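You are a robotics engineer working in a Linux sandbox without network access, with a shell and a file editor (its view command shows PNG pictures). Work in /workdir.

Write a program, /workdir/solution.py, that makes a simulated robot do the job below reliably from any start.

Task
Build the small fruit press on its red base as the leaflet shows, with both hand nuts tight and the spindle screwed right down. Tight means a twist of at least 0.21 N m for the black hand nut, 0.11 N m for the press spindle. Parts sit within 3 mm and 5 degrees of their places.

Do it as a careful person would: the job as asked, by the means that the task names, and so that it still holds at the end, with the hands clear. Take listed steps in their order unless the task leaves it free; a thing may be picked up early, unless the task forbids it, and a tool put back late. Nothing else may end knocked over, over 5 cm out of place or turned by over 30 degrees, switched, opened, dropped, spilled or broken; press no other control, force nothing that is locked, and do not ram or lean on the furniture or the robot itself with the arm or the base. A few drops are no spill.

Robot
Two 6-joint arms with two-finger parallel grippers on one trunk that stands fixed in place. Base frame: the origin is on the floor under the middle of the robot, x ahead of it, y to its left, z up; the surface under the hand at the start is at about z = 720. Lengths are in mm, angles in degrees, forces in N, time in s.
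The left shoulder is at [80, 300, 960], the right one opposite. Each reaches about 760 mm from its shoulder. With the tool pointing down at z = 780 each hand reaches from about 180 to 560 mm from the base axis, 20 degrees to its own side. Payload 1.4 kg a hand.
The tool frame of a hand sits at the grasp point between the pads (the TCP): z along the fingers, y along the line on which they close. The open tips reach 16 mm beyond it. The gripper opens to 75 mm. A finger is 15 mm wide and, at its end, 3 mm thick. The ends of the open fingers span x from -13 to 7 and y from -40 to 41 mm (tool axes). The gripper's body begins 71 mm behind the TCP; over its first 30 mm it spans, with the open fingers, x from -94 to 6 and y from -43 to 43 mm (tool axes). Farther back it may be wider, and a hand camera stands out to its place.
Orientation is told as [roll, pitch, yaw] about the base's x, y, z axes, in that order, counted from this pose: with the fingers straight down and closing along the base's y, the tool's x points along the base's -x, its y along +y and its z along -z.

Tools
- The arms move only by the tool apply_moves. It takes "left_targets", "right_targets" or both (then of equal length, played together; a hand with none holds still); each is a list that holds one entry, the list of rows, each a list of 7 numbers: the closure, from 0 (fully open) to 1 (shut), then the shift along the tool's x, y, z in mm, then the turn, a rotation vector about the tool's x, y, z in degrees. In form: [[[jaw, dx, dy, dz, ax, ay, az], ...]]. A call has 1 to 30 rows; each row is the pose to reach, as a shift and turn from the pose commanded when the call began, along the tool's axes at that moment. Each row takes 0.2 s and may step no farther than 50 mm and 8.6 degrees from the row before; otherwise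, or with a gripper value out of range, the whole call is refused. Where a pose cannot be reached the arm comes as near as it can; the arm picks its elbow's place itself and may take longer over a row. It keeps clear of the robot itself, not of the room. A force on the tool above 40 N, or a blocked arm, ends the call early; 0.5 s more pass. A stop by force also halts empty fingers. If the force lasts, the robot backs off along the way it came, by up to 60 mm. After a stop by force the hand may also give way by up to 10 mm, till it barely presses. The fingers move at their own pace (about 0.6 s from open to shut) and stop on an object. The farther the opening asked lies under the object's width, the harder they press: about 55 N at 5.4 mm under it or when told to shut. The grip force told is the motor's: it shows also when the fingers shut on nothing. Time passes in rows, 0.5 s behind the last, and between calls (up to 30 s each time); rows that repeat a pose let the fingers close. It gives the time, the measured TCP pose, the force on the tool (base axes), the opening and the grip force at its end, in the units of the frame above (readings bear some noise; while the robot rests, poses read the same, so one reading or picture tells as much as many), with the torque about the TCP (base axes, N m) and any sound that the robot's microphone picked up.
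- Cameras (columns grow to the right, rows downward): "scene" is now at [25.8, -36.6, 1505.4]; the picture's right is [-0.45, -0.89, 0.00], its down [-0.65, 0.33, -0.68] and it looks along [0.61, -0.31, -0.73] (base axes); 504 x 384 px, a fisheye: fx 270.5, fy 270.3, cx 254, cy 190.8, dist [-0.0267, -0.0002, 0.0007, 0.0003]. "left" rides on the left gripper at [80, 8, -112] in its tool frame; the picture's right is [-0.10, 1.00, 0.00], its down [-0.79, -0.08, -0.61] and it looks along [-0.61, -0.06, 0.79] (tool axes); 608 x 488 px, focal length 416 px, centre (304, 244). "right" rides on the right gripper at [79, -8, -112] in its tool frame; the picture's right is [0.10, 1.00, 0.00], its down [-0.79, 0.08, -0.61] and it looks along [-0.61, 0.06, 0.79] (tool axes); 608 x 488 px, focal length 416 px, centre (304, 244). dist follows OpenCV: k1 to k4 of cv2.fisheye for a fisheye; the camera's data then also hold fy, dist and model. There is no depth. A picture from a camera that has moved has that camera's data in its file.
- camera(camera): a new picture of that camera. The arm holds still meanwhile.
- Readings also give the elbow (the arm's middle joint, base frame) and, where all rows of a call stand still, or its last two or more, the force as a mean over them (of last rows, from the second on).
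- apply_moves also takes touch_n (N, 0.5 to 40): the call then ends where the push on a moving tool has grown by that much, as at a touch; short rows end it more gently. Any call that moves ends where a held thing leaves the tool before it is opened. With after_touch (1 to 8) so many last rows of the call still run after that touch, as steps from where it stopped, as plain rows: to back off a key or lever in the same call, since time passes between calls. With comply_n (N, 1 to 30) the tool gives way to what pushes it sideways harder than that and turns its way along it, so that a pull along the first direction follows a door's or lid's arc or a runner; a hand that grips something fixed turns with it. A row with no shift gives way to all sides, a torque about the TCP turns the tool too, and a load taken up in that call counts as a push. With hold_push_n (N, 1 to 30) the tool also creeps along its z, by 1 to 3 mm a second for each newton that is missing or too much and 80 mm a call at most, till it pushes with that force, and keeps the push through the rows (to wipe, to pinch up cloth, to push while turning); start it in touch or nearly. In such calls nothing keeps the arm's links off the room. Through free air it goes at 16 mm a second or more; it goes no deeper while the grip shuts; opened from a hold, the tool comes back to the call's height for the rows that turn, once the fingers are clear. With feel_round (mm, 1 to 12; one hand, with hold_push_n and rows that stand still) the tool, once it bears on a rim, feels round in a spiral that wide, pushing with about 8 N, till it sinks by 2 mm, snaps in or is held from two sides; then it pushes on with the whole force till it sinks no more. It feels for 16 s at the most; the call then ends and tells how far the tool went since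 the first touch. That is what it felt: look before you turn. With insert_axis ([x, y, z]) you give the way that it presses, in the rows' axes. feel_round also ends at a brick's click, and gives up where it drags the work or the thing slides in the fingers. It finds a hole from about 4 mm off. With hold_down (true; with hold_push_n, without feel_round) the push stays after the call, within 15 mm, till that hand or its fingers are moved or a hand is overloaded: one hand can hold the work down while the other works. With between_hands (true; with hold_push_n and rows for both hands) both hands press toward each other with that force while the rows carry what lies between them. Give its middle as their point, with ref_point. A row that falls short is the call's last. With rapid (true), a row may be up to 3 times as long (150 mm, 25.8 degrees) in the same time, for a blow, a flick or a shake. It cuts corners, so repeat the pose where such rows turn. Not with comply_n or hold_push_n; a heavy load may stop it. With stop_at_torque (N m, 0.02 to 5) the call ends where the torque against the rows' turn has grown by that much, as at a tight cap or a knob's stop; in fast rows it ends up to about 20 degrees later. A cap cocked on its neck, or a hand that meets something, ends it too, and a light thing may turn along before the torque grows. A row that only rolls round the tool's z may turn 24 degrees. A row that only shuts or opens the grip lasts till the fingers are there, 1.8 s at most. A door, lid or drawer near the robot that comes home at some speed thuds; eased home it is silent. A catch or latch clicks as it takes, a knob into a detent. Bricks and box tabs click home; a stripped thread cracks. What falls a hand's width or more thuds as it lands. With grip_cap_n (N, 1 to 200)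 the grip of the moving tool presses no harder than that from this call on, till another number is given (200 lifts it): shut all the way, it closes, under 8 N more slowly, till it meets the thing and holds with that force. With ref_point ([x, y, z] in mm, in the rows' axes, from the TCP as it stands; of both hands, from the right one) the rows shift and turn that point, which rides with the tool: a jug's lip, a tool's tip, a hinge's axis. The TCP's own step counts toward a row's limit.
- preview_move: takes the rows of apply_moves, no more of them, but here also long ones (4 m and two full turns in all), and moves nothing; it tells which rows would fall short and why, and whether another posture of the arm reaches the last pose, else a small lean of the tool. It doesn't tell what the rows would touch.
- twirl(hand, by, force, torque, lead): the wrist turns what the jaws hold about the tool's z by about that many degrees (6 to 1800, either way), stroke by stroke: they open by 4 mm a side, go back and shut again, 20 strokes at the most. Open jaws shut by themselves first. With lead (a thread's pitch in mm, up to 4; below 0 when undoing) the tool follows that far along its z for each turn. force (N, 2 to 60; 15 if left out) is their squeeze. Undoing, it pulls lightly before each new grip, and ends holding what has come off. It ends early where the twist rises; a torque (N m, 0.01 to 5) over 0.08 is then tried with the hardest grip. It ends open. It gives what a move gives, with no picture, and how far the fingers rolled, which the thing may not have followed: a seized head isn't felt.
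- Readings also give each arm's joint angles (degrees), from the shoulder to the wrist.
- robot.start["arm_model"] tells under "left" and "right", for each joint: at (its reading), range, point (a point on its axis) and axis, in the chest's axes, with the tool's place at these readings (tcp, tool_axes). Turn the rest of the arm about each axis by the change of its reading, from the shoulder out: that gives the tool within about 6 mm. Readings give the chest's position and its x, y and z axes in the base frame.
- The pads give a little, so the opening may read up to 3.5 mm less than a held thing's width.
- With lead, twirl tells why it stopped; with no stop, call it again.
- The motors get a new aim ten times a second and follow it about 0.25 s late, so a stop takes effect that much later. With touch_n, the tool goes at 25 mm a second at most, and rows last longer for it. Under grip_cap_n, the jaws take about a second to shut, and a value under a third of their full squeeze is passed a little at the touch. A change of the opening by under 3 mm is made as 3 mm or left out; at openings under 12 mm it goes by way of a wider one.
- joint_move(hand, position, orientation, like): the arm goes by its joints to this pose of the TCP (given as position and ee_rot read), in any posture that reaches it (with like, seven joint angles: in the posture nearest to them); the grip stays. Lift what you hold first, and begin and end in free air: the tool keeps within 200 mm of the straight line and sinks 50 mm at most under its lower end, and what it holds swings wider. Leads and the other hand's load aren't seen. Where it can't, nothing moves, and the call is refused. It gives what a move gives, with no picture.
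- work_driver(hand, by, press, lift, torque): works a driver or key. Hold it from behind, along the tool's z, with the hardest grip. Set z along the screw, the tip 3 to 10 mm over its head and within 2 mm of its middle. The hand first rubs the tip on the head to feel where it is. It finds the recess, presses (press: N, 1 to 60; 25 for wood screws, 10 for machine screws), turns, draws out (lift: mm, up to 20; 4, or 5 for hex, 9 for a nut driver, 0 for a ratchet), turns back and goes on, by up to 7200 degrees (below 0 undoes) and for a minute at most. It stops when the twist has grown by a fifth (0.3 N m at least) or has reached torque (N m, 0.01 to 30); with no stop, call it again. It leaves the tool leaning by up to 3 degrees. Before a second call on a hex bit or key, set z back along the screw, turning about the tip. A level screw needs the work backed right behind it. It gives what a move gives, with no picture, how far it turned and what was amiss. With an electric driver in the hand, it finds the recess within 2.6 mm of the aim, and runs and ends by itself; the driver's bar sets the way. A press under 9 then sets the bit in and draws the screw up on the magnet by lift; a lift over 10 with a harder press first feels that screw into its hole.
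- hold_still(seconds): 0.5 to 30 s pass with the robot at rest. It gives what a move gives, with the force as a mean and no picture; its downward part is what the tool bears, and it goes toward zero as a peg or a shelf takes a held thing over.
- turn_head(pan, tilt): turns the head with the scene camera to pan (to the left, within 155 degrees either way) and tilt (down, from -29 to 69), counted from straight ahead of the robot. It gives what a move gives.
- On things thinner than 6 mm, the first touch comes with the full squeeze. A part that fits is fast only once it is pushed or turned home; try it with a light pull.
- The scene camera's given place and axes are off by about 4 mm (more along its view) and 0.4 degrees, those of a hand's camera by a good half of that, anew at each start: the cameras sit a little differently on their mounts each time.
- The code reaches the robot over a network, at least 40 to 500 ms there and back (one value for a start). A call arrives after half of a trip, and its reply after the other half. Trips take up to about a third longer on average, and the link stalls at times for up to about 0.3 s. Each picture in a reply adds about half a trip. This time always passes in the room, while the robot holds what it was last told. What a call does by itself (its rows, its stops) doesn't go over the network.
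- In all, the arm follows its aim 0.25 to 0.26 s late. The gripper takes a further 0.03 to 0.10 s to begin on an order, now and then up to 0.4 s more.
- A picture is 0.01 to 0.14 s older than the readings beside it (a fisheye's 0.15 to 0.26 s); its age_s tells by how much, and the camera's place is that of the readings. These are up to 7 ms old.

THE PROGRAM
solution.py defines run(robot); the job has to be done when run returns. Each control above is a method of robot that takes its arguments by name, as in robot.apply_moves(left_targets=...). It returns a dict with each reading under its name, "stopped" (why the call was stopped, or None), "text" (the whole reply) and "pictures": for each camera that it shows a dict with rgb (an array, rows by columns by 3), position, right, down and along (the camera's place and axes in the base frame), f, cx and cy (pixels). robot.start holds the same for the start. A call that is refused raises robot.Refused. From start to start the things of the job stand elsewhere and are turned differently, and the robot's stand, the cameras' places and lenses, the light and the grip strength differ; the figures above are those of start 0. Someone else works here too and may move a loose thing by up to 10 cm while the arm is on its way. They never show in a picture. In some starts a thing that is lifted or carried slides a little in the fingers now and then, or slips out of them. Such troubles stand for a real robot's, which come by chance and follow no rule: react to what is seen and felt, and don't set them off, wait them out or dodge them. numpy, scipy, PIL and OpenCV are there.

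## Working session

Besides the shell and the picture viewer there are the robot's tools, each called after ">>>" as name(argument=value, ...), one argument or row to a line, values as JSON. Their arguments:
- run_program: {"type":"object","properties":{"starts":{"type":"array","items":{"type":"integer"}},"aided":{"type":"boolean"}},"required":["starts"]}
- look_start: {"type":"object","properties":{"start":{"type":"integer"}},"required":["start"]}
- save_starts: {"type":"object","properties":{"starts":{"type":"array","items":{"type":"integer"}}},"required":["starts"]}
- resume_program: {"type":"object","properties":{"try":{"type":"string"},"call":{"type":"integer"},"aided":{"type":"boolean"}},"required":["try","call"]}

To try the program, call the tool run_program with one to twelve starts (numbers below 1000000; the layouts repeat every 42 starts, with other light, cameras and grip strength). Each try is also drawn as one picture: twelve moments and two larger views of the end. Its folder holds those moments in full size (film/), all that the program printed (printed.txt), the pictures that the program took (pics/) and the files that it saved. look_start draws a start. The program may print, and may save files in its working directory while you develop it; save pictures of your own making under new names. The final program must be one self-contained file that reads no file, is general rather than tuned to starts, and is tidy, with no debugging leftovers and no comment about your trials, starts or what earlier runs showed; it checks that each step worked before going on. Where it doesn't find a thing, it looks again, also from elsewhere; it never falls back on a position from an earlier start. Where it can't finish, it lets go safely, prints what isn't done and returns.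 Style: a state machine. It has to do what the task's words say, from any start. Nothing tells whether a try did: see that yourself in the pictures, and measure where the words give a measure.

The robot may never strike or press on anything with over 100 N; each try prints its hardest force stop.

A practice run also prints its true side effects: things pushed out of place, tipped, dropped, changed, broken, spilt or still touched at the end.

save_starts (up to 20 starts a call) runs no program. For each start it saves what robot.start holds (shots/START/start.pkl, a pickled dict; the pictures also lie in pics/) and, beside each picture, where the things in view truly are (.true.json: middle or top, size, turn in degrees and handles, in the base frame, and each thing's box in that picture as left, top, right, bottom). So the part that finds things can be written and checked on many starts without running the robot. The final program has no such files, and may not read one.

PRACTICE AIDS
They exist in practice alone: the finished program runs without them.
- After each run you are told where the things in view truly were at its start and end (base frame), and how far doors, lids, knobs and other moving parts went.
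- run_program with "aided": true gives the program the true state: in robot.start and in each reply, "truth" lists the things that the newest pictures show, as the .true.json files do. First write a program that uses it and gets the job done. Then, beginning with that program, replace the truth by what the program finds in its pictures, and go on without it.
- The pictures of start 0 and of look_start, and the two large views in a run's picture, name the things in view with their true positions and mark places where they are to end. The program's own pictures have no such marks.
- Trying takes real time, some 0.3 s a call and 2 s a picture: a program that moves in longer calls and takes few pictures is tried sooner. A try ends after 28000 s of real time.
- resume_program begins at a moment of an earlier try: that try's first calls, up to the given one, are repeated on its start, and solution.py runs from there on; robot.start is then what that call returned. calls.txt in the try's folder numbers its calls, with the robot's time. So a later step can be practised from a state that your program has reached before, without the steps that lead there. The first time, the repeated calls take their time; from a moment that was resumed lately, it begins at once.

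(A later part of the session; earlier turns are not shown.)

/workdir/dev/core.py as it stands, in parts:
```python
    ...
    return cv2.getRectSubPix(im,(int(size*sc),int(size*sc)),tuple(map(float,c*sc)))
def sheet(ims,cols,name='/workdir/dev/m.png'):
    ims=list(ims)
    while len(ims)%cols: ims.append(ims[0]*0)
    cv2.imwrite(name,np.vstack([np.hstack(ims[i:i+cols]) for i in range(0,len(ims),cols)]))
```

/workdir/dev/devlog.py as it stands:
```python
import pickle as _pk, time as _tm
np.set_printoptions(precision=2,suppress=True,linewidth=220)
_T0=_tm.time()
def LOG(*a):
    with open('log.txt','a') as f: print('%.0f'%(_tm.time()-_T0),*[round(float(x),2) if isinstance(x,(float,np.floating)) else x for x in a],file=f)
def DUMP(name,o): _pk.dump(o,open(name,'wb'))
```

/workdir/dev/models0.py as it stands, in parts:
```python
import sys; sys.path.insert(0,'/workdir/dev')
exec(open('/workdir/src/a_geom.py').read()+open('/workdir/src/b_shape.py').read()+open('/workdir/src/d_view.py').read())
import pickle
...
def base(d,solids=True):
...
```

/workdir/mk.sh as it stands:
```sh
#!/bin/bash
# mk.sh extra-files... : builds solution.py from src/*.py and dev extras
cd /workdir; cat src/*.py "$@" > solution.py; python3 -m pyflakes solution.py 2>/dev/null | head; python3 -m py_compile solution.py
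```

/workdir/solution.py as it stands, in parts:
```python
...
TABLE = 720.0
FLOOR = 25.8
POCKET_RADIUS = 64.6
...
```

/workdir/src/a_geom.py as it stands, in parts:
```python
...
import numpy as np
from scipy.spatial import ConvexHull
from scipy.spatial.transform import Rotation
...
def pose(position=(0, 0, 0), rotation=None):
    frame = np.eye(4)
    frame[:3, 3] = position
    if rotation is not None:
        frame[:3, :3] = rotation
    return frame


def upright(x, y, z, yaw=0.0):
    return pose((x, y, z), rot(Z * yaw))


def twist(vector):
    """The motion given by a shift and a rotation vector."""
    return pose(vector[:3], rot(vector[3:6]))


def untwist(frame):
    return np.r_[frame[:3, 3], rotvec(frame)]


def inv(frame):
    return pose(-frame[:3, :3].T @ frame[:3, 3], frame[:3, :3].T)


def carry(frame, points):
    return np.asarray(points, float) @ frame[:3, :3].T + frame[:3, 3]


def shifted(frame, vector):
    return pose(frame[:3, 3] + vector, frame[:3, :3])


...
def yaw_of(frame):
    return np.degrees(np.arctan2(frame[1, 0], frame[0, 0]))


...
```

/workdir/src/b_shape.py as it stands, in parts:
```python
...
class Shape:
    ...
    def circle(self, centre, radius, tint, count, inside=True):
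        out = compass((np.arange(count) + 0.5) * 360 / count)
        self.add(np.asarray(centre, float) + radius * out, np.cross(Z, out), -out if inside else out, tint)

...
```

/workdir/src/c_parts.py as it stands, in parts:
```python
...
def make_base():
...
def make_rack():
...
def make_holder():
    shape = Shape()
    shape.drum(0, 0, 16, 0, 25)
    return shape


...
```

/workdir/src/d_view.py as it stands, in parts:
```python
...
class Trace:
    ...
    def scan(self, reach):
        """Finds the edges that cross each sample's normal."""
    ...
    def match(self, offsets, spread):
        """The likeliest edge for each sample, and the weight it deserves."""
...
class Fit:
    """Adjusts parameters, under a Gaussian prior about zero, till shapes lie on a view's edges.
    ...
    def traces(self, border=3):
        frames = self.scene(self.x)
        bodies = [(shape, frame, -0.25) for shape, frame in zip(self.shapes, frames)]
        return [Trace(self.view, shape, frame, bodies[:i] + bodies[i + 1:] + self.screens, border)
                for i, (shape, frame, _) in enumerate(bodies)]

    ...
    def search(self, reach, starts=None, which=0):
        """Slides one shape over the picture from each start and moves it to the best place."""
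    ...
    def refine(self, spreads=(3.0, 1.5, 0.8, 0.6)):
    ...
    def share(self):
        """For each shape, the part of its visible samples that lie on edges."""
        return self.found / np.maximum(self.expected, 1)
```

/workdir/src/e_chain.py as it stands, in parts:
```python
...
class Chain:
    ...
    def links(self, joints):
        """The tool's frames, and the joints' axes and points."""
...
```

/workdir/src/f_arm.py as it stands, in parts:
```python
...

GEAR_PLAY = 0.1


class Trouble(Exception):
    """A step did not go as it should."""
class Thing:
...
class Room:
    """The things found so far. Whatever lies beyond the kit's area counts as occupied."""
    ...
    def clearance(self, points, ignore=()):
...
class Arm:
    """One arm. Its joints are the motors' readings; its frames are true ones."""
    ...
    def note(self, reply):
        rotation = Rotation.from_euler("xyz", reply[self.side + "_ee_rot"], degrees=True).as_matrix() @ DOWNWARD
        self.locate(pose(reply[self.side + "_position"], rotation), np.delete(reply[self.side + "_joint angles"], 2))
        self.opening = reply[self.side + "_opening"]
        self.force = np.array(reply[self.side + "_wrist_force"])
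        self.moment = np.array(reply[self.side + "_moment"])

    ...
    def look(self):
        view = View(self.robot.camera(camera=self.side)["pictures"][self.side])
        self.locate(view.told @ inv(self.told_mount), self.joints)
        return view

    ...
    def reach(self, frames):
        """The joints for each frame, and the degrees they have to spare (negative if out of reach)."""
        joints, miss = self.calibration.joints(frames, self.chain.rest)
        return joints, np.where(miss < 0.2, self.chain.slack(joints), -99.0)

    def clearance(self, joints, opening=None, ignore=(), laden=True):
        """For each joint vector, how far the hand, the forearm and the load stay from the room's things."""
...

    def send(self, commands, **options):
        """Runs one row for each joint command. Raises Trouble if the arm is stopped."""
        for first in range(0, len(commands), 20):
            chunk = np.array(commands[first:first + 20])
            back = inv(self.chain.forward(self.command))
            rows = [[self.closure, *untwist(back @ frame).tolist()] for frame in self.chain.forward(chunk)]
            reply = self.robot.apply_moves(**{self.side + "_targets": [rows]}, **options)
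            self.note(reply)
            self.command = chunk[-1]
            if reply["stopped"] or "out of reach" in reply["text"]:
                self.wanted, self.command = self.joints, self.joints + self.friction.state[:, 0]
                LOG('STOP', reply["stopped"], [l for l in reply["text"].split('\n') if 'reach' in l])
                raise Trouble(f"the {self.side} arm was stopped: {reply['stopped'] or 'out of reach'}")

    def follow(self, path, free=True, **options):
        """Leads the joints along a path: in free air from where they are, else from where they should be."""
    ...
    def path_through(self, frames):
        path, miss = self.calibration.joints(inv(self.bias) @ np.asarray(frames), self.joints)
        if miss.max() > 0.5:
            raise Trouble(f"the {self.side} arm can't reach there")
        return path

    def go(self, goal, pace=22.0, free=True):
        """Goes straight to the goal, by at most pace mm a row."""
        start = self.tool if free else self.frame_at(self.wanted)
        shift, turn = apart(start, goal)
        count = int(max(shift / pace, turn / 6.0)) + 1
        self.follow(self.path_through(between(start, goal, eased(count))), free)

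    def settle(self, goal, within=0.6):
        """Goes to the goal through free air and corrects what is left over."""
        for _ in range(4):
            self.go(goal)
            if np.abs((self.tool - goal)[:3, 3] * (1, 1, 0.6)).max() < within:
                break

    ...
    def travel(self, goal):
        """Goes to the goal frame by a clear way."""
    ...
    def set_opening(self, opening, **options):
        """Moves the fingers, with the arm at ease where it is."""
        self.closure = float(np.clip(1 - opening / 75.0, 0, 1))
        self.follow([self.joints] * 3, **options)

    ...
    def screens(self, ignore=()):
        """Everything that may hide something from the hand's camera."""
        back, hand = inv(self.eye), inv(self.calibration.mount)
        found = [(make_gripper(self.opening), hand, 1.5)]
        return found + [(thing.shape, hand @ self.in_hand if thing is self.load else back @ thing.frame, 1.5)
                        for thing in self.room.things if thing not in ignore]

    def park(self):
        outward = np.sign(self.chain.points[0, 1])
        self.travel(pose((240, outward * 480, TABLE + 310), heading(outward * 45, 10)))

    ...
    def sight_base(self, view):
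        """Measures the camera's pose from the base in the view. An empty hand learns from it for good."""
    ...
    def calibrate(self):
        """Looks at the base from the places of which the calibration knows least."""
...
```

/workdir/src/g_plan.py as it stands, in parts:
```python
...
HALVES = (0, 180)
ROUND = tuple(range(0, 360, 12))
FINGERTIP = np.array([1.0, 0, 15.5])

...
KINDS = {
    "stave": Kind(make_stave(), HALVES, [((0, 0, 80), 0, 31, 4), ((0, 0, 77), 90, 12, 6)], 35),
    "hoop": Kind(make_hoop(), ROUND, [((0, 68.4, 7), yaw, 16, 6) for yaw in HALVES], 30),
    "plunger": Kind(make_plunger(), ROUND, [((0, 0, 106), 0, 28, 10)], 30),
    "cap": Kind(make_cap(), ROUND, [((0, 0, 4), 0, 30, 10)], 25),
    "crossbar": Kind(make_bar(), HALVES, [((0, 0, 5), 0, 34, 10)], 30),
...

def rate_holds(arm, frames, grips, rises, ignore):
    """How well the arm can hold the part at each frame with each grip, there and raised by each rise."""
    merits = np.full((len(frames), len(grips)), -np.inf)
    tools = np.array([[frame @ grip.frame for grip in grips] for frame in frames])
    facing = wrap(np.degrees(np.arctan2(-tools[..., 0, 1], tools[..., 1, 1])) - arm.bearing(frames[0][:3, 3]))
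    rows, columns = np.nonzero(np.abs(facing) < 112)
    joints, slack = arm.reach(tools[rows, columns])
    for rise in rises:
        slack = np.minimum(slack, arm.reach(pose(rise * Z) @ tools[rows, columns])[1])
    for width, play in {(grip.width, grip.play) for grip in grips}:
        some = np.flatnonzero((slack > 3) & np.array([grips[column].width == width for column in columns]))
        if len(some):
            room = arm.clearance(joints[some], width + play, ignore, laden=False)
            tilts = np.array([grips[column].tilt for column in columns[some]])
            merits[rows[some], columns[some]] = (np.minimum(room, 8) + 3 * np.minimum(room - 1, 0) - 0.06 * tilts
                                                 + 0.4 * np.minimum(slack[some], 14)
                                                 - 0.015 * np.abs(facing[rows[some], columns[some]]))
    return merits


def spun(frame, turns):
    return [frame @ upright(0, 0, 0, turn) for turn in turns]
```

```bash
cd /workdir && python3 - <<'EOF'
s=open('src/g_plan.py').read()
s=s.replace("def rate_holds(arm, frames, grips, rises, ignore):","def rate_holds(arm, frames, grips, rise, ignore, extra=0.0):")
s=s.replace("there and raised by each rise.","there and raised by rise.")
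s=s.replace("""    for rise in rises:
        slack = np.minimum(slack, arm.reach(pose(rise * Z) @ tools[rows, columns])[1])
""","""    slack = np.minimum(slack, arm.reach(pose(rise * Z) @ tools[rows, columns])[1])
""")
s=s.replace("width + play, ignore","width + play + extra, ignore")
s=s.replace("FINGERTIP =","APPROACH_PLAY = 12.0\nFINGERTIP =")
s+='''class Plan:
    """Which arm takes a thing by which grip, how the thing is turned for that, and its seat."""

    def __init__(self, merit, arm, thing, grip, turn, seat):
        self.merit, self.arm, self.thing, self.grip, self.turn, self.seat = merit, arm, thing, grip, turn, seat


def rate_picks(arm, thing):
    kind = KINDS[thing.name]
    return rate_holds(arm, spun(thing.frame, kind.turns), kind.grips, kind.lift, [thing], APPROACH_PLAY)


def best_plan(arm, thing, picks, seats, places):
    kind = KINDS[thing.name]
    total = picks.max(0) + places.max(0)
    best = total.argmax()
    return Plan(total[best], arm, thing, kind.grips[best], kind.turns[picks[:, best].argmax()],
                seats[places[:, best].argmax()])


def plan_move(arms, thing, seats, rise):
    """The best way for one of the arms to bring the thing to one of the seats."""
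    plans = [best_plan(arm, thing, rate_picks(arm, thing), seats,
                       rate_holds(arm, seats, KINDS[thing.name].grips, rise, [thing])) for arm in arms]
    return max(plans, key=lambda plan: plan.merit)


def plan_staves(arms, staves, pockets):
    """Shares out the staves among the pockets, which are filled in the given order; a plan for each pocket."""
    room, kind = arms[0].room, KINDS["stave"]
    picks = [[rate_picks(arm, stave) for arm in arms] for stave in staves]
    present, table = list(room.things), []
    for pocket in pockets:
        seats = spun(pocket, HALVES)
        places = [rate_holds(arm, seats, kind.grips, 40, staves) for arm in arms]
        table.append([max((best_plan(arm, stave, pick, seats, place) for arm, pick, place in zip(arms, own, places)),
                          key=lambda plan: plan.merit) for stave, own in zip(staves, picks)])
        room.things.append(Thing("stave", kind.shape, pocket))
    room.things[:] = present
    merits = np.maximum([[plan.merit for plan in row] for row in table], -1000)
    return [table[i][j] for i, j in zip(*linear_sum_assignment(merits, maximize=True))]


'''
open('src/g_plan.py','w').write(s)
s=open('src/a_geom.py').read()
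s=s.replace("from scipy.spatial import ConvexHull","from scipy.optimize import linear_sum_assignment\nfrom scipy.spatial import ConvexHull")
open('src/a_geom.py','w').write(s)
s=open('src/f_arm.py').read()
s=s.replace('''    def send(self, commands, **options):''','''    def lean(self, joints, force):
        """By how much the joints' commands must lead for the tool to push with this force."""
        tool, axes, points = self.chain.links(joints)
        torque = (axes[0] * np.cross(tool[0, :3, 3] - points[0], force)).sum(1) / 1000
        return np.degrees(torque / STIFFNESS)

    def send(self, commands, **options):''')
s=s.replace("GEAR_PLAY = 0.1\n","GEAR_PLAY = 0.1\nSTIFFNESS = np.array([80, 80, 80, 10, 10, 10.0])\n")
open('src/f_arm.py','w').write(s)
EOF
cat > src/h_hand.py <<'EOF'
# ---------------------------------------------------------------- taking and placing

def fit_thing(arm, view, thing, sigma, reach=0):
    """Fits a thing that stands in the room; reach is how many pixels from its known place it is sought."""
    placed = inv(arm.eye) @ thing.frame
    fit = Fit(view, [thing.shape], lambda x: [placed @ twist(x)], sigma, arm.screens([thing]))
    if reach:
        fit.search(reach)
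        fit.refine((3, 2))
    fit.refine()
    LOG('  fit', thing.name, fit.x, fit.found, fit.share)
    SHOW(thing.name, view, fit)
    return fit


def update(arm, view, thing, sigma, reach=0):
    fit = fit_thing(arm, view, thing, sigma, reach)
    if fit.found[0] < 15 or fit.share[0] < 0.65:
        raise Trouble(f"the {thing.name} is not where it was")
    thing.frame = thing.frame @ twist(fit.x)


def look_at_load(arm, view):
    """Measures how the load lies in the hand."""
    hand, held = inv(arm.calibration.mount), arm.in_hand
    fit = Fit(view, [arm.load.shape], lambda x: [hand @ twist(x) @ held], [2, 0.7, 2, 1.5, 2, 1.5], arm.screens([arm.load]))
    fit.refine((5, 3, 2, 1.2, 0.8, 0.6))
    LOG('  load', arm.load.name, fit.x, fit.found, fit.share, 'sd', np.sqrt(np.diag(fit.covariance)), 'op', arm.opening)
    SHOW('load', view, fit)
    arm.in_hand = twist(fit.x) @ held


def take(plan):
    arm, thing, grip = plan.arm, plan.thing, plan.grip
    thing.frame = thing.frame @ upright(0, 0, 0, plan.turn)
    arm.set_opening(grip.width + grip.play + APPROACH_PLAY)
    backs = np.array([thing.frame @ grip.frame @ pose((0, 0, -back)) for back in (110, 90, 70, 50)])
    joints, slack = arm.reach(backs)
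    arm.travel(backs[((slack > 2) & (arm.clearance(joints) > 8)).argmax()])
    update(arm, arm.look(), thing, [10, 10, 1.5, 0.7, 0.7, 3], 25)
    arm.go(thing.frame @ grip.frame @ pose((0, 0, -38)))
    update(arm, arm.look(), thing, [2, 2, 1, 0.5, 0.5, 1])
    arm.settle(thing.frame @ grip.frame, 1.0)
    held = inv(arm.tool) @ thing.frame
    LOG('  grasp err', untwist(inv(thing.frame @ grip.frame) @ arm.tool))
    arm.set_opening(0)
    LOG('  opening', arm.opening)
    arm.load, arm.in_hand = thing, shifted(held, -Y * carry(held, carry(grip.frame, FINGERTIP))[1])
    arm.go(shifted(arm.tool, KINDS[thing.name].lift * Z), 10)


def hover(arm, seat, height, rounds=3):
    """Brings the load to this height over its seat, and lines it up by the camera."""
    tops = np.array([shifted(seat, rise * Z) @ inv(arm.in_hand) for rise in height + np.array([85, 60, 40, 20, 0])])
    joints, slack = arm.reach(tops)
    arm.travel(tops[(slack > 2).argmax()])
    arm.go(shifted(seat, (height + 6) * Z) @ inv(arm.in_hand))
    view = arm.look()
    look_at_load(arm, view)
    arm.sight_base(view)
    arm.settle(shifted(seat, height * Z) @ inv(arm.in_hand), 0.5)
    LOG('  hover err', untwist(inv(seat) @ arm.tool @ arm.in_hand))


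def release(arm, grip):
    thing = arm.load
    thing.frame = arm.tool @ arm.in_hand
    arm.load = None
    arm.set_opening(grip.width + grip.play)
    arm.go(arm.tool @ pose((0, 0, -45)), 12)


EOF
cat >> dev/devlog.py <<'EOF'
_N=[0]
def SHOW(name,view,fit,sc=2):
    im=cv2.resize((255*(view.rgb[...,::-1]/255).clip(0,1)**0.7).astype('u1'),None,fx=sc,fy=sc,interpolation=cv2.INTER_CUBIC); P=[]
    for t in fit.traces():
        t.scan(3); pl,w=t.match(np.zeros(len(t.points)),0.7); P+=list(t.pixels)
        for p,ww in zip(t.pixels,w): cv2.circle(im,tuple(np.round(((p+0.5)*sc-0.5)*8).astype(int)),10,(0,255,0) if ww>0.3 else (255,0,255),-1,cv2.LINE_AA,3)
    if view.bend is None: im=im[::-1,::-1]
    _N[0]+=1; cv2.imwrite('f%03d_%s.jpg'%(_N[0],name),im,[cv2.IMWRITE_JPEG_QUALITY,85])
    with open('log.txt','a') as f: print('      -> f%03d'%_N[0],file=f)
EOF
cat > dev/e2.py <<'EOF'
def find_base(view,shape):
    f=Fit(view,[shape],lambda x:[inv(view.told)@upright(470+x[0],-40+x[1],TABLE,x[2])],[100,100,10])
    f.search(40,[(0,0,a) for a in range(-12,13,4)]); f.refine((1.5,0.8,0.6)); return view.told@f.scene(f.x)[0]
KIND={'oak stave':'stave','iron hoop':'hoop','wooden plunger':'plunger','brass thrust cap':'cap','black hand nut':'nut','red crossbar':'crossbar','press spindle':'spindle'}
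def setup(robot):
    robot.turn_head(pan=-5,tilt=58)
    B=make_base(); W=upright(478,-59,720)
    room=Room(Thing('base',B,W)); room.far=720;room.right=-480
    arms=[Arm(robot,s,room) for s in ('left','right')]
    for a in arms: a.park()
    r=robot.camera(camera='scene')
    for t in r['truth']:
        if t['name'] in KIND:
            k=KIND[t['name']]; room.things.append(Thing(k,KINDS[k].shape,upright(*t['centre'][:2],t['foot_top_z'][0],t['yaw']+90*(k=='spindle'))))
    for sg in (1,-1):
        st=[t for t in room.things if t.name=='stave' and sg*t.frame[1,3]>0]
        room.things.append(Thing('rack',make_rack(),upright(*np.mean([t.frame[:2,3] for t in st],0),720,yaw_of(st[0].frame))))
    if not any(t.name=='spindle' for t in room.things): room.things.append(Thing('spindle',KINDS['spindle'].shape,upright(577,247,726,9)))
    room.things.append(Thing('holder',make_holder(),[t for t in room.things if t.name=='spindle'][0].frame))
    for a in arms: a.calibrate(); LOG(a.calibration.x,a.friction.state.T); a.park()
    return room,arms
def staves(robot,room,arms):
    W=room.base.frame
    pockets=[W@upright(0,0,FLOOR,a)@pose((POCKET_RADIUS,0,0)) for a in (36,-36,108,-108,180,0,72,-72,144,-144)]
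    plans=plan_staves(arms,[t for t in room.things if t.name=='stave'],pockets); last=None
    for p in plans:
        a=p.arm; LOG('STAVE',a.side,p.merit,p.grip.width,p.grip.tilt,p.thing.frame[:3,3],p.seat[:3,3])
        if last and last is not a: last.park()
        last=a; take(p); hover(a,p.seat,30)
        v=a.look(); look_at_load(a,v); a.sight_base(v); LOG('  check',untwist(inv(p.seat)@a.tool@a.in_hand))
        for h in (20,12,4,-4,-10):
            a.go(shifted(p.seat,h*Z)@inv(a.in_hand),5,free=False); LOG('  down',h,untwist(inv(p.seat)@a.tool@a.in_hand),a.force)
        release(a,p.grip); update(a,a.look(),p.thing,[2,2,3,2,2,2]); LOG('  placed',untwist(inv(p.seat)@p.thing.frame))
    last.park()
def run(robot):
    room,arms=setup(robot); staves(robot,room,arms)
EOF
./mk.sh dev/devlog.py dev/e2.py
```

```text
(no output)
```

>>> run_program(
  starts=[0],
  aided=true,
)

```text
start 0: the program crashed; ended at 131 s after 64 calls; force stops 0; side effects: none; picture: runs/011_start0/film.png
truly, at the start (base frame, mm): brass thrust cap middle [391.0, 213.0, 733.0], turned -81.0 degrees; oak stave middle [388.0, 108.0, 778.0], turned 3.0 degrees; oak stave middle [431.0, 110.0, 778.0], turned 3.0 degrees; iron hoop middle [404.0, -368.0, 730.0], turned -100.0 degrees; oak stave middle [474.0, 112.0, 778.0], turned 3.0 degrees; oak stave middle [517.0, 114.0, 778.0], turned 3.0 degrees; wooden plunger middle [575.0, -355.0, 789.0], turned -92.0 degrees; oak stave middle [383.0, -233.0, 778.0], turned 1.0 degrees; oak stave middle [426.0, -232.0, 778.0], turned 1.0 degrees; oak stave middle [560.0, 116.0, 778.0], turned 3.0 degrees; oak stave middle [469.0, -231.0, 778.0], turned 1.0 degrees; oak stave middle [512.0, -230.0, 778.0], turned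 1.0 degrees; oak stave middle [340.0, -234.0, 778.0], turned 1.0 degrees; red crossbar middle [316.0, -37.0, 729.0], turned -95.0 degrees; black hand nut middle [452.0, 211.0, 736.0], turned -81.0 degrees; black hand nut middle [505.0, 244.0, 736.0], turned -81.0 degrees
truly, at the end (base frame, mm): brass thrust cap middle [391.0, 213.0, 733.0], turned -81.0 degrees; oak stave middle [388.0, 108.0, 778.0], turned 3.0 degrees; oak stave middle [431.0, 110.0, 778.0], turned 3.0 degrees; iron hoop middle [404.0, -368.0, 730.0], turned -100.0 degrees; oak stave middle [474.0, 112.0, 778.0], turned 3.0 degrees; oak stave middle [517.0, 114.0, 778.0], turned 3.0 degrees; wooden plunger middle [575.0, -355.0, 789.0], turned -92.0 degrees; oak stave middle [383.0, -233.0, 778.0], turned 1.0 degrees; oak stave middle [426.0, -232.0, 778.0], turned 1.0 degrees; oak stave middle [560.0, 116.0, 778.0], turned 3.0 degrees; oak stave middle [468.0, -231.0, 778.0], turned 1.0 degrees; oak stave middle [526.0, -21.0, 796.0], turned 36.0 degrees; oak stave middle [340.0, -234.0, 778.0], turned 1.0 degrees; red crossbar middle [316.0, -37.0, 729.0], turned -95.0 degrees; black hand nut middle [452.0, 211.0, 736.0], turned -81.0 degrees; black hand nut middle [505.0, 244.0, 736.0], turned -81.0 degrees
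Traceback (most recent call last):
  File "solution.py", line 1253, in run
    room,arms=setup(robot); staves(robot,room,arms)
                            ~~~~~~^^^^^^^^^^^^^^^^^
  File "solution.py", line 1250, in staves
    release(a,p.grip); update(a,a.look(),p.thing,[2,2,3,2,2,2]); LOG('  placed',untwist(inv(p.seat)@p.thing.frame))
                       ~~~~~~^^^^^^^^^^^^^^^^^^^^^^^^^^^^^^^^^^
  File "solution.py", line 1149, in update
    raise Trouble(f"the {thing.name} is not where it was")
<run_path>.Trouble: the stave is not where it was
```

```bash
cd /workdir && grep -v -- "-> f" runs/011_start0/log.txt | cut -c1-200; cat > dev/fs.py <<'EOF'
import sys,cv2,glob,numpy as np
# fs.py run cols scale n n n ...
run,cols,sc=sys.argv[1],int(sys.argv[2]),float(sys.argv[3]); ims=[]
d=glob.glob(f'/workdir/runs/{run}*')[0]
for n in sys.argv[4:]:
    f=glob.glob(f'{d}/f{int(n):03d}_*')[0]; im=cv2.resize(cv2.imread(f),(int(1216*sc),int(976*sc)),interpolation=cv2.INTER_AREA); cv2.putText(im,f.split('/')[-1],(4,14),0,0.5,(0,255,255),1); ims.append(im)
while len(ims)%cols: ims.append(ims[0]*0)
cv2.imwrite('/workdir/dev/m.png',np.vstack([np.hstack(ims[i:i+cols]) for i in range(0,len(ims),cols)]))
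EOF
python3 dev/fs.py 011 2 0.7 1 2 4 5
```

```text
9 mount [ 2.12  1.89 -0.71 -0.05  0.02 -0.09] [0.97]
10   base left [ 5.61 -0.1  -0.55 -0.08 -1.73  2.74] [674] [0.92]
14   base left [ 3.47 -0.9  -3.13 -0.25  0.14  0.32] [477] [0.86]
20   base left [-3.63 -0.42  2.38 -0.03  0.2   0.43] [526] [0.9]
24   base left [-0.27 -0.74 -1.9  -0.19 -0.06  0.09] [568] [0.9]
26   base left [-0.99  0.75 -1.14  0.05  0.07 -0.03] [497] [0.89]
29   base left [-0.73  0.64 -1.23  0.09  0.08  0.03] [630] [0.93]
32   base left [ 0.23  0.28 -0.23  0.06  0.06 -0.11] [622] [0.92]
36   base left [-0.26  0.37 -0.4   0.01 -0.01  0.06] [557] [0.86]
36 [-0.06  0.14  0.17 -0.07 -0.22 -2.96  0.11  0.16  0.35  0.05 -0.06  0.09  0.    0.08  0.11  0.19  0.01  0.    3.32 -0.75 -0.36  0.25 -0.74  0.01  1.81 -0.64 -0.79  0.12  0.01  0.03] [[-0.05  0.05  
 [ 0.28  0.37  0.24  0.24  0.29  0.2 ]]
42 mount [ 0.1   0.03 -0.66  0.08  0.01 -0.02] [0.93]
43   base right [-3.46  6.13 -1.79  3.05 -2.33 -3.16] [649] [0.89]
47   base right [-5.59 -2.2   3.05 -0.61  0.26  0.27] [438] [0.86]
53   base right [-0.87 -3.74  0.39 -0.39  0.11 -0.19] [532] [0.88]
57   base right [ 0.72 -3.51 -2.22  0.29  0.17  0.01] [550] [0.86]
60   base right [-0.11  1.25  0.04  0.21  0.15 -0.07] [594] [0.92]
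63   base right [ 0.89 -0.63 -0.16 -0.14 -0.26  0.08] [488] [0.8]
66   base right [-0.87  0.3  -0.73  0.11 -0.05  0.19] [557] [0.88]
69   base right [-0.39 -0.2  -0.72  0.04 -0.01 -0.15] [569] [0.88]
69 [ 0.66  0.91 -0.33  3.09  3.48 -0.33  0.03  0.07  0.26 -0.01 -0.06 -0.02  0.    0.04  0.03  0.14  0.02  0.   12.51  2.34 -2.15  0.03 -1.13  0.07  1.24 -0.38 -0.2   0.08  0.04  0.01] [[ 0.02 -0.06  
 [ 0.23  0.32  0.19  0.2   0.18  0.12]]
74 STAVE right 24.6 31 20 [ 512. -230.  728.] [530.26 -21.03 745.8 ]
78   fit stave [ 2.36 -3.42 -0.13 -0.19 -0.08 -0.01] [50] [0.96]
80   fit stave [-0.07 -0.35  0.02  0.08  0.03  0.04] [46] [1.]
81   grasp err [0.25 0.57 0.21 0.09 0.11 0.03]
82   opening 30.2
87 route -1.13 [15.35 45.  ]
96   load stave [ 0.24  0.25 -0.36  0.71  1.09 -0.15] [59] [0.98] sd [0.54 0.23 0.73 0.41 0.32 0.74] op 30.2
96   base right [0.17 0.14 0.77 0.17 0.13 0.01] [174] [0.86]
101   hover err [-1.    0.9  30.11  0.07  0.21  0.28]
102   load stave [-0.01  0.07  0.03  0.05 -0.02  0.04] [60] [1.] sd [0.54 0.22 0.72 0.4  0.32 0.74] op 30.2
102   base right [-0.25  0.51  0.21 -0.   -0.01 -0.02] [165] [0.86]
102   check [ 0.7   0.83 31.23  0.13  0.03  0.21]
104   down 20 [ 0.78  0.31 23.2   0.01 -0.31  0.1 ] [8.4 4.8 2. ]
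106   down 12 [ 0.32  0.37 21.88  0.01 -0.41  0.09] [1.1 0.3 4.3]
108   down 4 [ 0.57  0.46 21.33  0.01 -0.71  0.09] [1.7 0.8 7.1]
109   down -4 [ 1.38 -0.01 20.71 -0.09 -0.91  0.02] [-0.1  0.2  9.1]
112   down -10 [ 1.61  0.09 20.17 -0.09 -1.2   0.04] [-0.8 -1.1 11.5]
116   fit stave [-0.71 -0.62  0.99  0.44 -0.04  0.04] [34] [0.48]
```

View /workdir/dev/m.png

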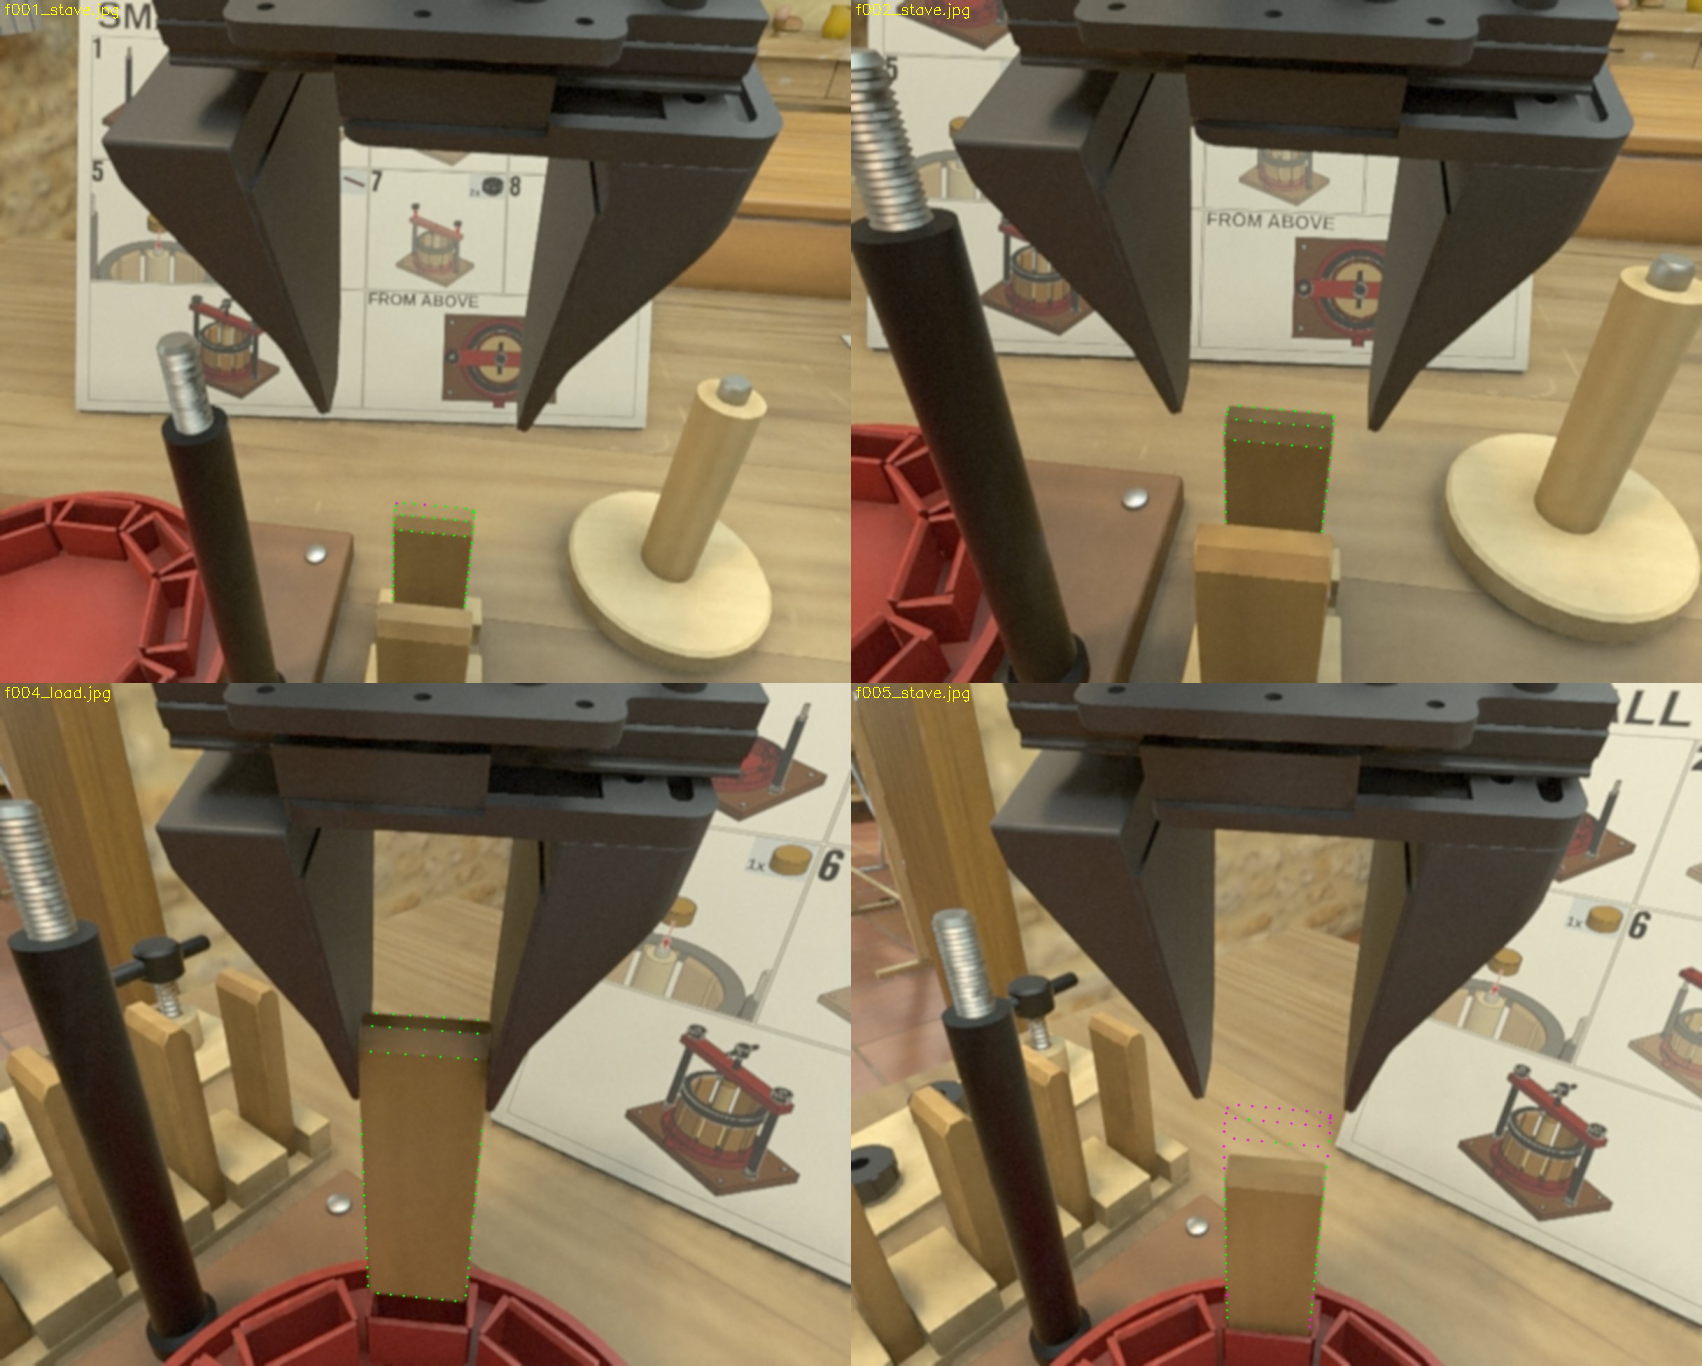

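```bash
cd /workdir && python3 - <<'EOF'
s=open('src/h_hand.py').read()
s=s.replace('''def release(arm, grip):''','''def height_over(arm, seat):
    return (arm.tool @ arm.in_hand)[2, 3] - seat[2, 3]


def slide(arm, seat, offsets):
    """Leads the load through offsets from its seat, given in the seat's axes, come what may."""
    arm.follow(arm.path_through([seat @ pose(offset) @ inv(arm.in_hand) for offset in offsets]), free=False)


def insert(arm, seat, rim, sweep):
    """Lowers the load into its seat. Where it lands on the rim, sweeps it about until it sinks."""
    arm.go(shifted(seat, (rim - 6) * Z) @ inv(arm.in_hand), 3, free=False)
    for width in (1.5, 2.5, 4.0, None):
        LOG('  insert', width, untwist(inv(seat) @ arm.tool @ arm.in_hand), arm.force)
        if height_over(arm, seat) < rim - 2.5:
            break
        if width is None:
            raise Trouble(f"the {arm.load.name} does not go in")
        slide(arm, seat, [(x, y, rim - 6) for x, y in sweep(width)])
    arm.go(shifted(seat, -5 * Z) @ inv(arm.in_hand), 4, free=False)
    LOG('  seated', untwist(inv(seat) @ arm.tool @ arm.in_hand), arm.force)


def to_and_fro(width):
    return [(0, width * y) for y in np.interp(np.arange(1, 21), (0, 5, 15, 20), (0, 1, -1, 0))]


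def release(arm, grip):''')
open('src/h_hand.py','w').write(s)
s=open('dev/e2.py').read()
i=s.index("        v=a.look(); look_at_load"); j=s.index("    last.park()\ndef run")
s=s[:i]+'''        insert(a,p.seat,21,to_and_fro)
        if len(REC)<12:
            for h in (-15,-25,-10): a.go(shifted(p.seat,h*Z)@inv(a.in_hand),5,free=False); a.follow([a.wanted]*3,False); REC.append((a.joints,a.command,a.force,a.moment,a.chain.links(a.joints))); DUMP('rec.pkl',REC)
        release(a,p.grip); p.thing.frame=p.seat; update(a,a.look(),p.thing,[2,2,3,2,2,2],10); LOG('  placed',untwist(inv(p.seat)@p.thing.frame))
'''+s[j:]
s="REC=[]\n"+s.replace("upright(478,-59,720)","upright(474,-59,720)")
open('dev/e2.py','w').write(s)
EOF
./mk.sh dev/devlog.py dev/e2.py
```

```text
(no output)
```

>>> run_program(
  starts=[0],
  aided=true,
)

```text
start 0: the program crashed; ended at 143 s after 60 calls; force stops 0; side effects: berry stave9 is still touched; picture: runs/012_start0/film.png
truly, at the start (base frame, mm): brass thrust cap middle [391.0, 213.0, 733.0], turned -81.0 degrees; oak stave middle [388.0, 108.0, 778.0], turned 3.0 degrees; oak stave middle [431.0, 110.0, 778.0], turned 3.0 degrees; iron hoop middle [404.0, -368.0, 730.0], turned -100.0 degrees; oak stave middle [474.0, 112.0, 778.0], turned 3.0 degrees; oak stave middle [517.0, 114.0, 778.0], turned 3.0 degrees; wooden plunger middle [575.0, -355.0, 789.0], turned -92.0 degrees; oak stave middle [383.0, -233.0, 778.0], turned 1.0 degrees; oak stave middle [426.0, -232.0, 778.0], turned 1.0 degrees; oak stave middle [560.0, 116.0, 778.0], turned 3.0 degrees; oak stave middle [469.0, -231.0, 778.0], turned 1.0 degrees; oak stave middle [512.0, -230.0, 778.0], turned 1.0 degrees; oak stave middle [340.0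, -234.0, 778.0], turned 1.0 degrees; red crossbar middle [316.0, -37.0, 729.0], turned -95.0 degrees; black hand nut middle [452.0, 211.0, 736.0], turned -81.0 degrees; black hand nut middle [505.0, 244.0, 736.0], turned -81.0 degrees
truly, at the end (base frame, mm): brass thrust cap middle [391.0, 213.0, 733.0], turned -81.0 degrees; oak stave middle [388.0, 108.0, 778.0], turned 3.0 degrees; oak stave middle [431.0, 110.0, 778.0], turned 3.0 degrees; iron hoop middle [404.0, -368.0, 730.0], turned -100.0 degrees; oak stave middle [474.0, 112.0, 778.0], turned 3.0 degrees; oak stave middle [517.0, 114.0, 778.0], turned 3.0 degrees; wooden plunger middle [575.0, -355.0, 789.0], turned -92.0 degrees; oak stave middle [382.0, -233.0, 778.0], turned 1.0 degrees; oak stave middle [425.0, -232.0, 778.0], turned 1.0 degrees; oak stave middle [560.0, 116.0, 778.0], turned 3.0 degrees; oak stave middle [528.0, -22.0, 818.0], turned 36.0 degrees; oak stave middle [511.0, -230.0, 778.0], turned 1.0 degrees; oak stave middle [339.0, -234.0, 778.0], turned 1.0 degrees; red crossbar middle [316.0, -37.0, 729.0], turned -95.0 degrees; black hand nut middle [452.0, 211.0, 736.0], turned -81.0 degrees; black hand nut middle [505.0, 244.0, 736.0], turned -81.0 degrees
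Traceback (most recent call last):
  File "solution.py", line 1281, in run
    room,arms=setup(robot); staves(robot,room,arms)
                            ~~~~~~^^^^^^^^^^^^^^^^^
  File "solution.py", line 1275, in staves
    insert(a,p.seat,21,to_and_fro)
    ~~~~~~^^^^^^^^^^^^^^^^^^^^^^^^
  File "solution.py", line 1212, in insert
    raise Trouble(f"the {arm.load.name} does not go in")
<run_path>.Trouble: the stave does not go in
```

```bash
cd /workdir && grep -v -- "-> f" runs/012_start0/log.txt | tail -14| cut -c1-200; python3 - <<'EOF'
import cv2,glob,numpy as np
im=cv2.imread(sorted(glob.glob('/workdir/runs/012_start0/pics/*right.png'))[-1])[::-1,::-1]
c=im[380:488,220:400]; a=cv2.resize((255*(c/255)**0.55).astype('u1'),None,fx=5,fy=5,interpolation=cv2.INTER_CUBIC)
im=cv2.imread('/workdir/runs/011_start0/pics/'+sorted(x.split('/')[-1] for x in glob.glob('/workdir/runs/011_start0/pics/*right.png'))[-4])[::-1,::-1]
c=im[330:488,0:180]; b=cv2.resize((255*(c/255)**0.55).astype('u1'),None,fx=5,fy=5,interpolation=cv2.INTER_CUBIC)
cv2.imwrite('/workdir/dev/m.png',np.hstack([np.pad(a,((0,250),(0,0),(0,0))),b]))
EOF
```

```text
 [ 0.22  0.35  0.25  0.36  0.17  0.14]]
74 STAVE right 24.59 31 20 [ 469. -231.  728.] [526.26 -21.03 745.8 ]
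79   fit stave [-2.64 -3.05  0.57 -0.09 -0.07  0.23] [44] [0.92]
81   fit stave [ 0.06 -0.52 -0.1  -0.06  0.01  0.11] [42] [1.]
82   grasp err [-0.25 -0.83 -1.12 -0.1  -0.1   0.13]
83   opening 30.0
89 route -8.61 [14.97 45.  ]
100   load stave [-1.1   0.17 -1.06 -0.1   0.72  0.18] [60] [1.] sd [0.55 0.23 0.72 0.39 0.32 0.74] op 30.0
100   base right [ 1.13  0.25  0.77  0.2   0.18 -0.01] [161] [0.83]
105   hover err [-1.28  0.17 29.13 -0.1   0.13  0.03]
108   insert 1.5 [-0.77  0.69 21.91 -0.01 -0.26  0.1 ] [1.8 1.6 4.4]
112   insert 2.5 [-0.16  1.03 22.09  0.08 -0.26  0.06] [-0.2 -1.2  1.8]
117   insert 4.0 [-0.2   1.45 22.19  0.17 -0.17  0.11] [-0.6 -0.2  0.8]
121   insert None [ 0.51  1.63 22.62  0.18 -0.55  0.24] [7.1 3.8 3.2]
```

```bash
cd /workdir && python3 - <<'EOF'
s=open('dev/e2.py').read()
i=s.index("        insert(a,p.seat,21"); j=s.index("        release(a,p.grip)")
s=s[:i]+'''        n=plans.index(p); err=lambda: untwist(inv(p.seat)@a.tool@a.in_hand)
        if n%3==2:
            a.go(p.seat@pose((0,1.5,23))@inv(a.in_hand),3); LOG('  before',err())
            r=robot.apply_moves(**{a.side+'_targets':[[[1.0,0,0,0,0,0,0]]*3]},hold_push_n=8,feel_round=4,insert_axis=(a.tool[:3,:3].T@-Z).tolist())
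            a.note(r); LOG('  feel',err(),a.force,r['t'],r['stopped'],[l for l in r['text'].split('\\n') if not l.startswith(('left_','right_','chest','head','t:'))])
            a.wanted=a.joints; a.command=a.joints+a.friction.state[:,0]; a.friction.covariance[:,0,0]+=1
            if err()[2]>18: a.go(shifted(a.tool,25*Z)); a.settle(shifted(p.seat,28*Z)@inv(a.in_hand))
        off=np.zeros(3)
        for k,dy in enumerate((0,0,.5,-.5,0,1,-1,0,.5,-.5,1.5,-1.5)):
            if err()[2]<18.5: break
            if k:
                a.follow(a.path_through([p.seat@pose(off+(0,dy,z))@inv(a.in_hand) for z in (24,27,30)]))
            a.follow(a.path_through([p.seat@pose(off+(0,dy,z))@inv(a.in_hand) for z in (27,24.5,22,19.5,17,15)]),False)
            e=err(); LOG('  peck',k,dy,off,e); off[:2]-=0.6*(e[:2]-(0,dy))
        a.go(shifted(p.seat,-5*Z)@inv(a.in_hand),4,free=False); LOG('  seated',err(),a.force)
        if n<2:
            for d in ((0,0,-15,0,0,0),(0,0,-25,0,0,0),(10,0,-15,0,0,0),(-10,0,-15,0,0,0),(0,10,-15,0,0,0),(0,-10,-15,0,0,0),(0,0,-10,0,0,4),(0,0,-10,0,0,-4),(0,0,-10,3,0,0),(0,0,-10,-3,0,0),(0,0,-5,0,0,0)):
                a.go(p.seat@twist(np.array(d,float))@inv(a.in_hand),5,free=False); a.follow([a.wanted]*3,False); REC.append((a.joints,a.command,a.force,a.moment,a.chain.links(a.joints))); DUMP('rec.pkl',REC); LOG('  probe',d,err(),a.force,a.moment)
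'''+s[j:]
open('dev/e2.py','w').write(s)
EOF
./mk.sh dev/devlog.py dev/e2.py
```

```text
(no output)
```

>>> run_program(
  starts=[0],
  aided=true,
)

```text
start 0: the program crashed; ended at 533 s after 286 calls; force stops 1, the hardest at 40 N; side effects: berry stave6 is still touched; picture: runs/013_start0/film.png
truly, at the start (base frame, mm): brass thrust cap middle [391.0, 213.0, 733.0], turned -81.0 degrees; oak stave middle [388.0, 108.0, 778.0], turned 3.0 degrees; oak stave middle [431.0, 110.0, 778.0], turned 3.0 degrees; iron hoop middle [404.0, -368.0, 730.0], turned -100.0 degrees; oak stave middle [474.0, 112.0, 778.0], turned 3.0 degrees; oak stave middle [517.0, 114.0, 778.0], turned 3.0 degrees; wooden plunger middle [575.0, -355.0, 789.0], turned -92.0 degrees; oak stave middle [383.0, -233.0, 778.0], turned 1.0 degrees; oak stave middle [426.0, -232.0, 778.0], turned 1.0 degrees; oak stave middle [560.0, 116.0, 778.0], turned 3.0 degrees; oak stave middle [469.0, -231.0, 778.0], turned 1.0 degrees; oak stave middle [512.0, -230.0, 778.0], turned 1.0 degrees; oak stave middle [340.0, -234.0, 778.0], turned 1.0 degrees; red crossbar middle [316.0, -37.0, 729.0], turned -95.0 degrees; black hand nut middle [452.0, 211.0, 736.0], turned -81.0 degrees; black hand nut middle [505.0, 244.0, 736.0], turned -81.0 degrees
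truly, at the end (base frame, mm): brass thrust cap middle [391.0, 213.0, 733.0], turned -81.0 degrees; oak stave middle [389.0, 108.0, 778.0], turned 3.0 degrees; oak stave middle [539.0, -58.0, 796.0], turned 0.0 degrees; iron hoop middle [404.0, -368.0, 730.0], turned -100.0 degrees; oak stave middle [495.0, 3.0, 796.0], turned 72.0 degrees; oak stave middle [518.0, 114.0, 778.0], turned 3.0 degrees; wooden plunger middle [575.0, -355.0, 789.0], turned -92.0 degrees; oak stave middle [456.0, 2.0, 796.0], turned -72.0 degrees; oak stave middle [456.0, -119.0, 796.0], turned 72.0 degrees; oak stave middle [527.0, -96.0, 796.0], turned -36.0 degrees; oak stave middle [527.0, -21.0, 796.0], turned 36.0 degrees; oak stave middle [411.0, -58.0, 796.0], turned 0.0 degrees; oak stave middle [482.0, -123.0, 896.0], turned -72.0 degrees; red crossbar middle [316.0, -37.0, 729.0], turned -95.0 degrees; black hand nut middle [452.0, 211.0, 736.0], turned -81.0 degrees; black hand nut middle [505.0, 244.0, 736.0], turned -81.0 degrees
Traceback (most recent call last):
  File "solution.py", line 1296, in run
    room,arms=setup(robot); staves(robot,room,arms)
                            ~~~~~~^^^^^^^^^^^^^^^^^
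  File "solution.py", line 1274, in staves
    last=a; take(p); hover(a,p.seat,30)
                     ~~~~~^^^^^^^^^^^^^
  File "solution.py", line 1187, in hover
    arm.go(shifted(seat, (height + 6) * Z) @ inv(arm.in_hand))
    ~~~~~~^^^^^^^^^^^^^^^^^^^^^^^^^^^^^^^^^^^^^^^^^^^^^^^^^^^^
  File "solution.py", line 911, in go
    self.follow(self.path_through(between(start, goal, eased(count))), free)
    ~~~~~~~~~~~^^^^^^^^^^^^^^^^^^^^^^^^^^^^^^^^^^^^^^^^^^^^^^^^^^^^^^^^^^^^^
  File "solution.py", line 896, in follow
    self.send(commands, **options)
    ~~~~~~~~~^^^^^^^^^^^^^^^^^^^^^
  File "solution.py", line 884, in send
    raise Trouble(f"the {self.side} arm was stopped: {reply['stopped'] or 'out of reach'}")
<run_path>.Trouble: the right arm was stopped: stopped in row 3 (right hand): the force on the tool passed its limit at 40 N (the readings are from after the stop); the commanded pose is now the measured one
```

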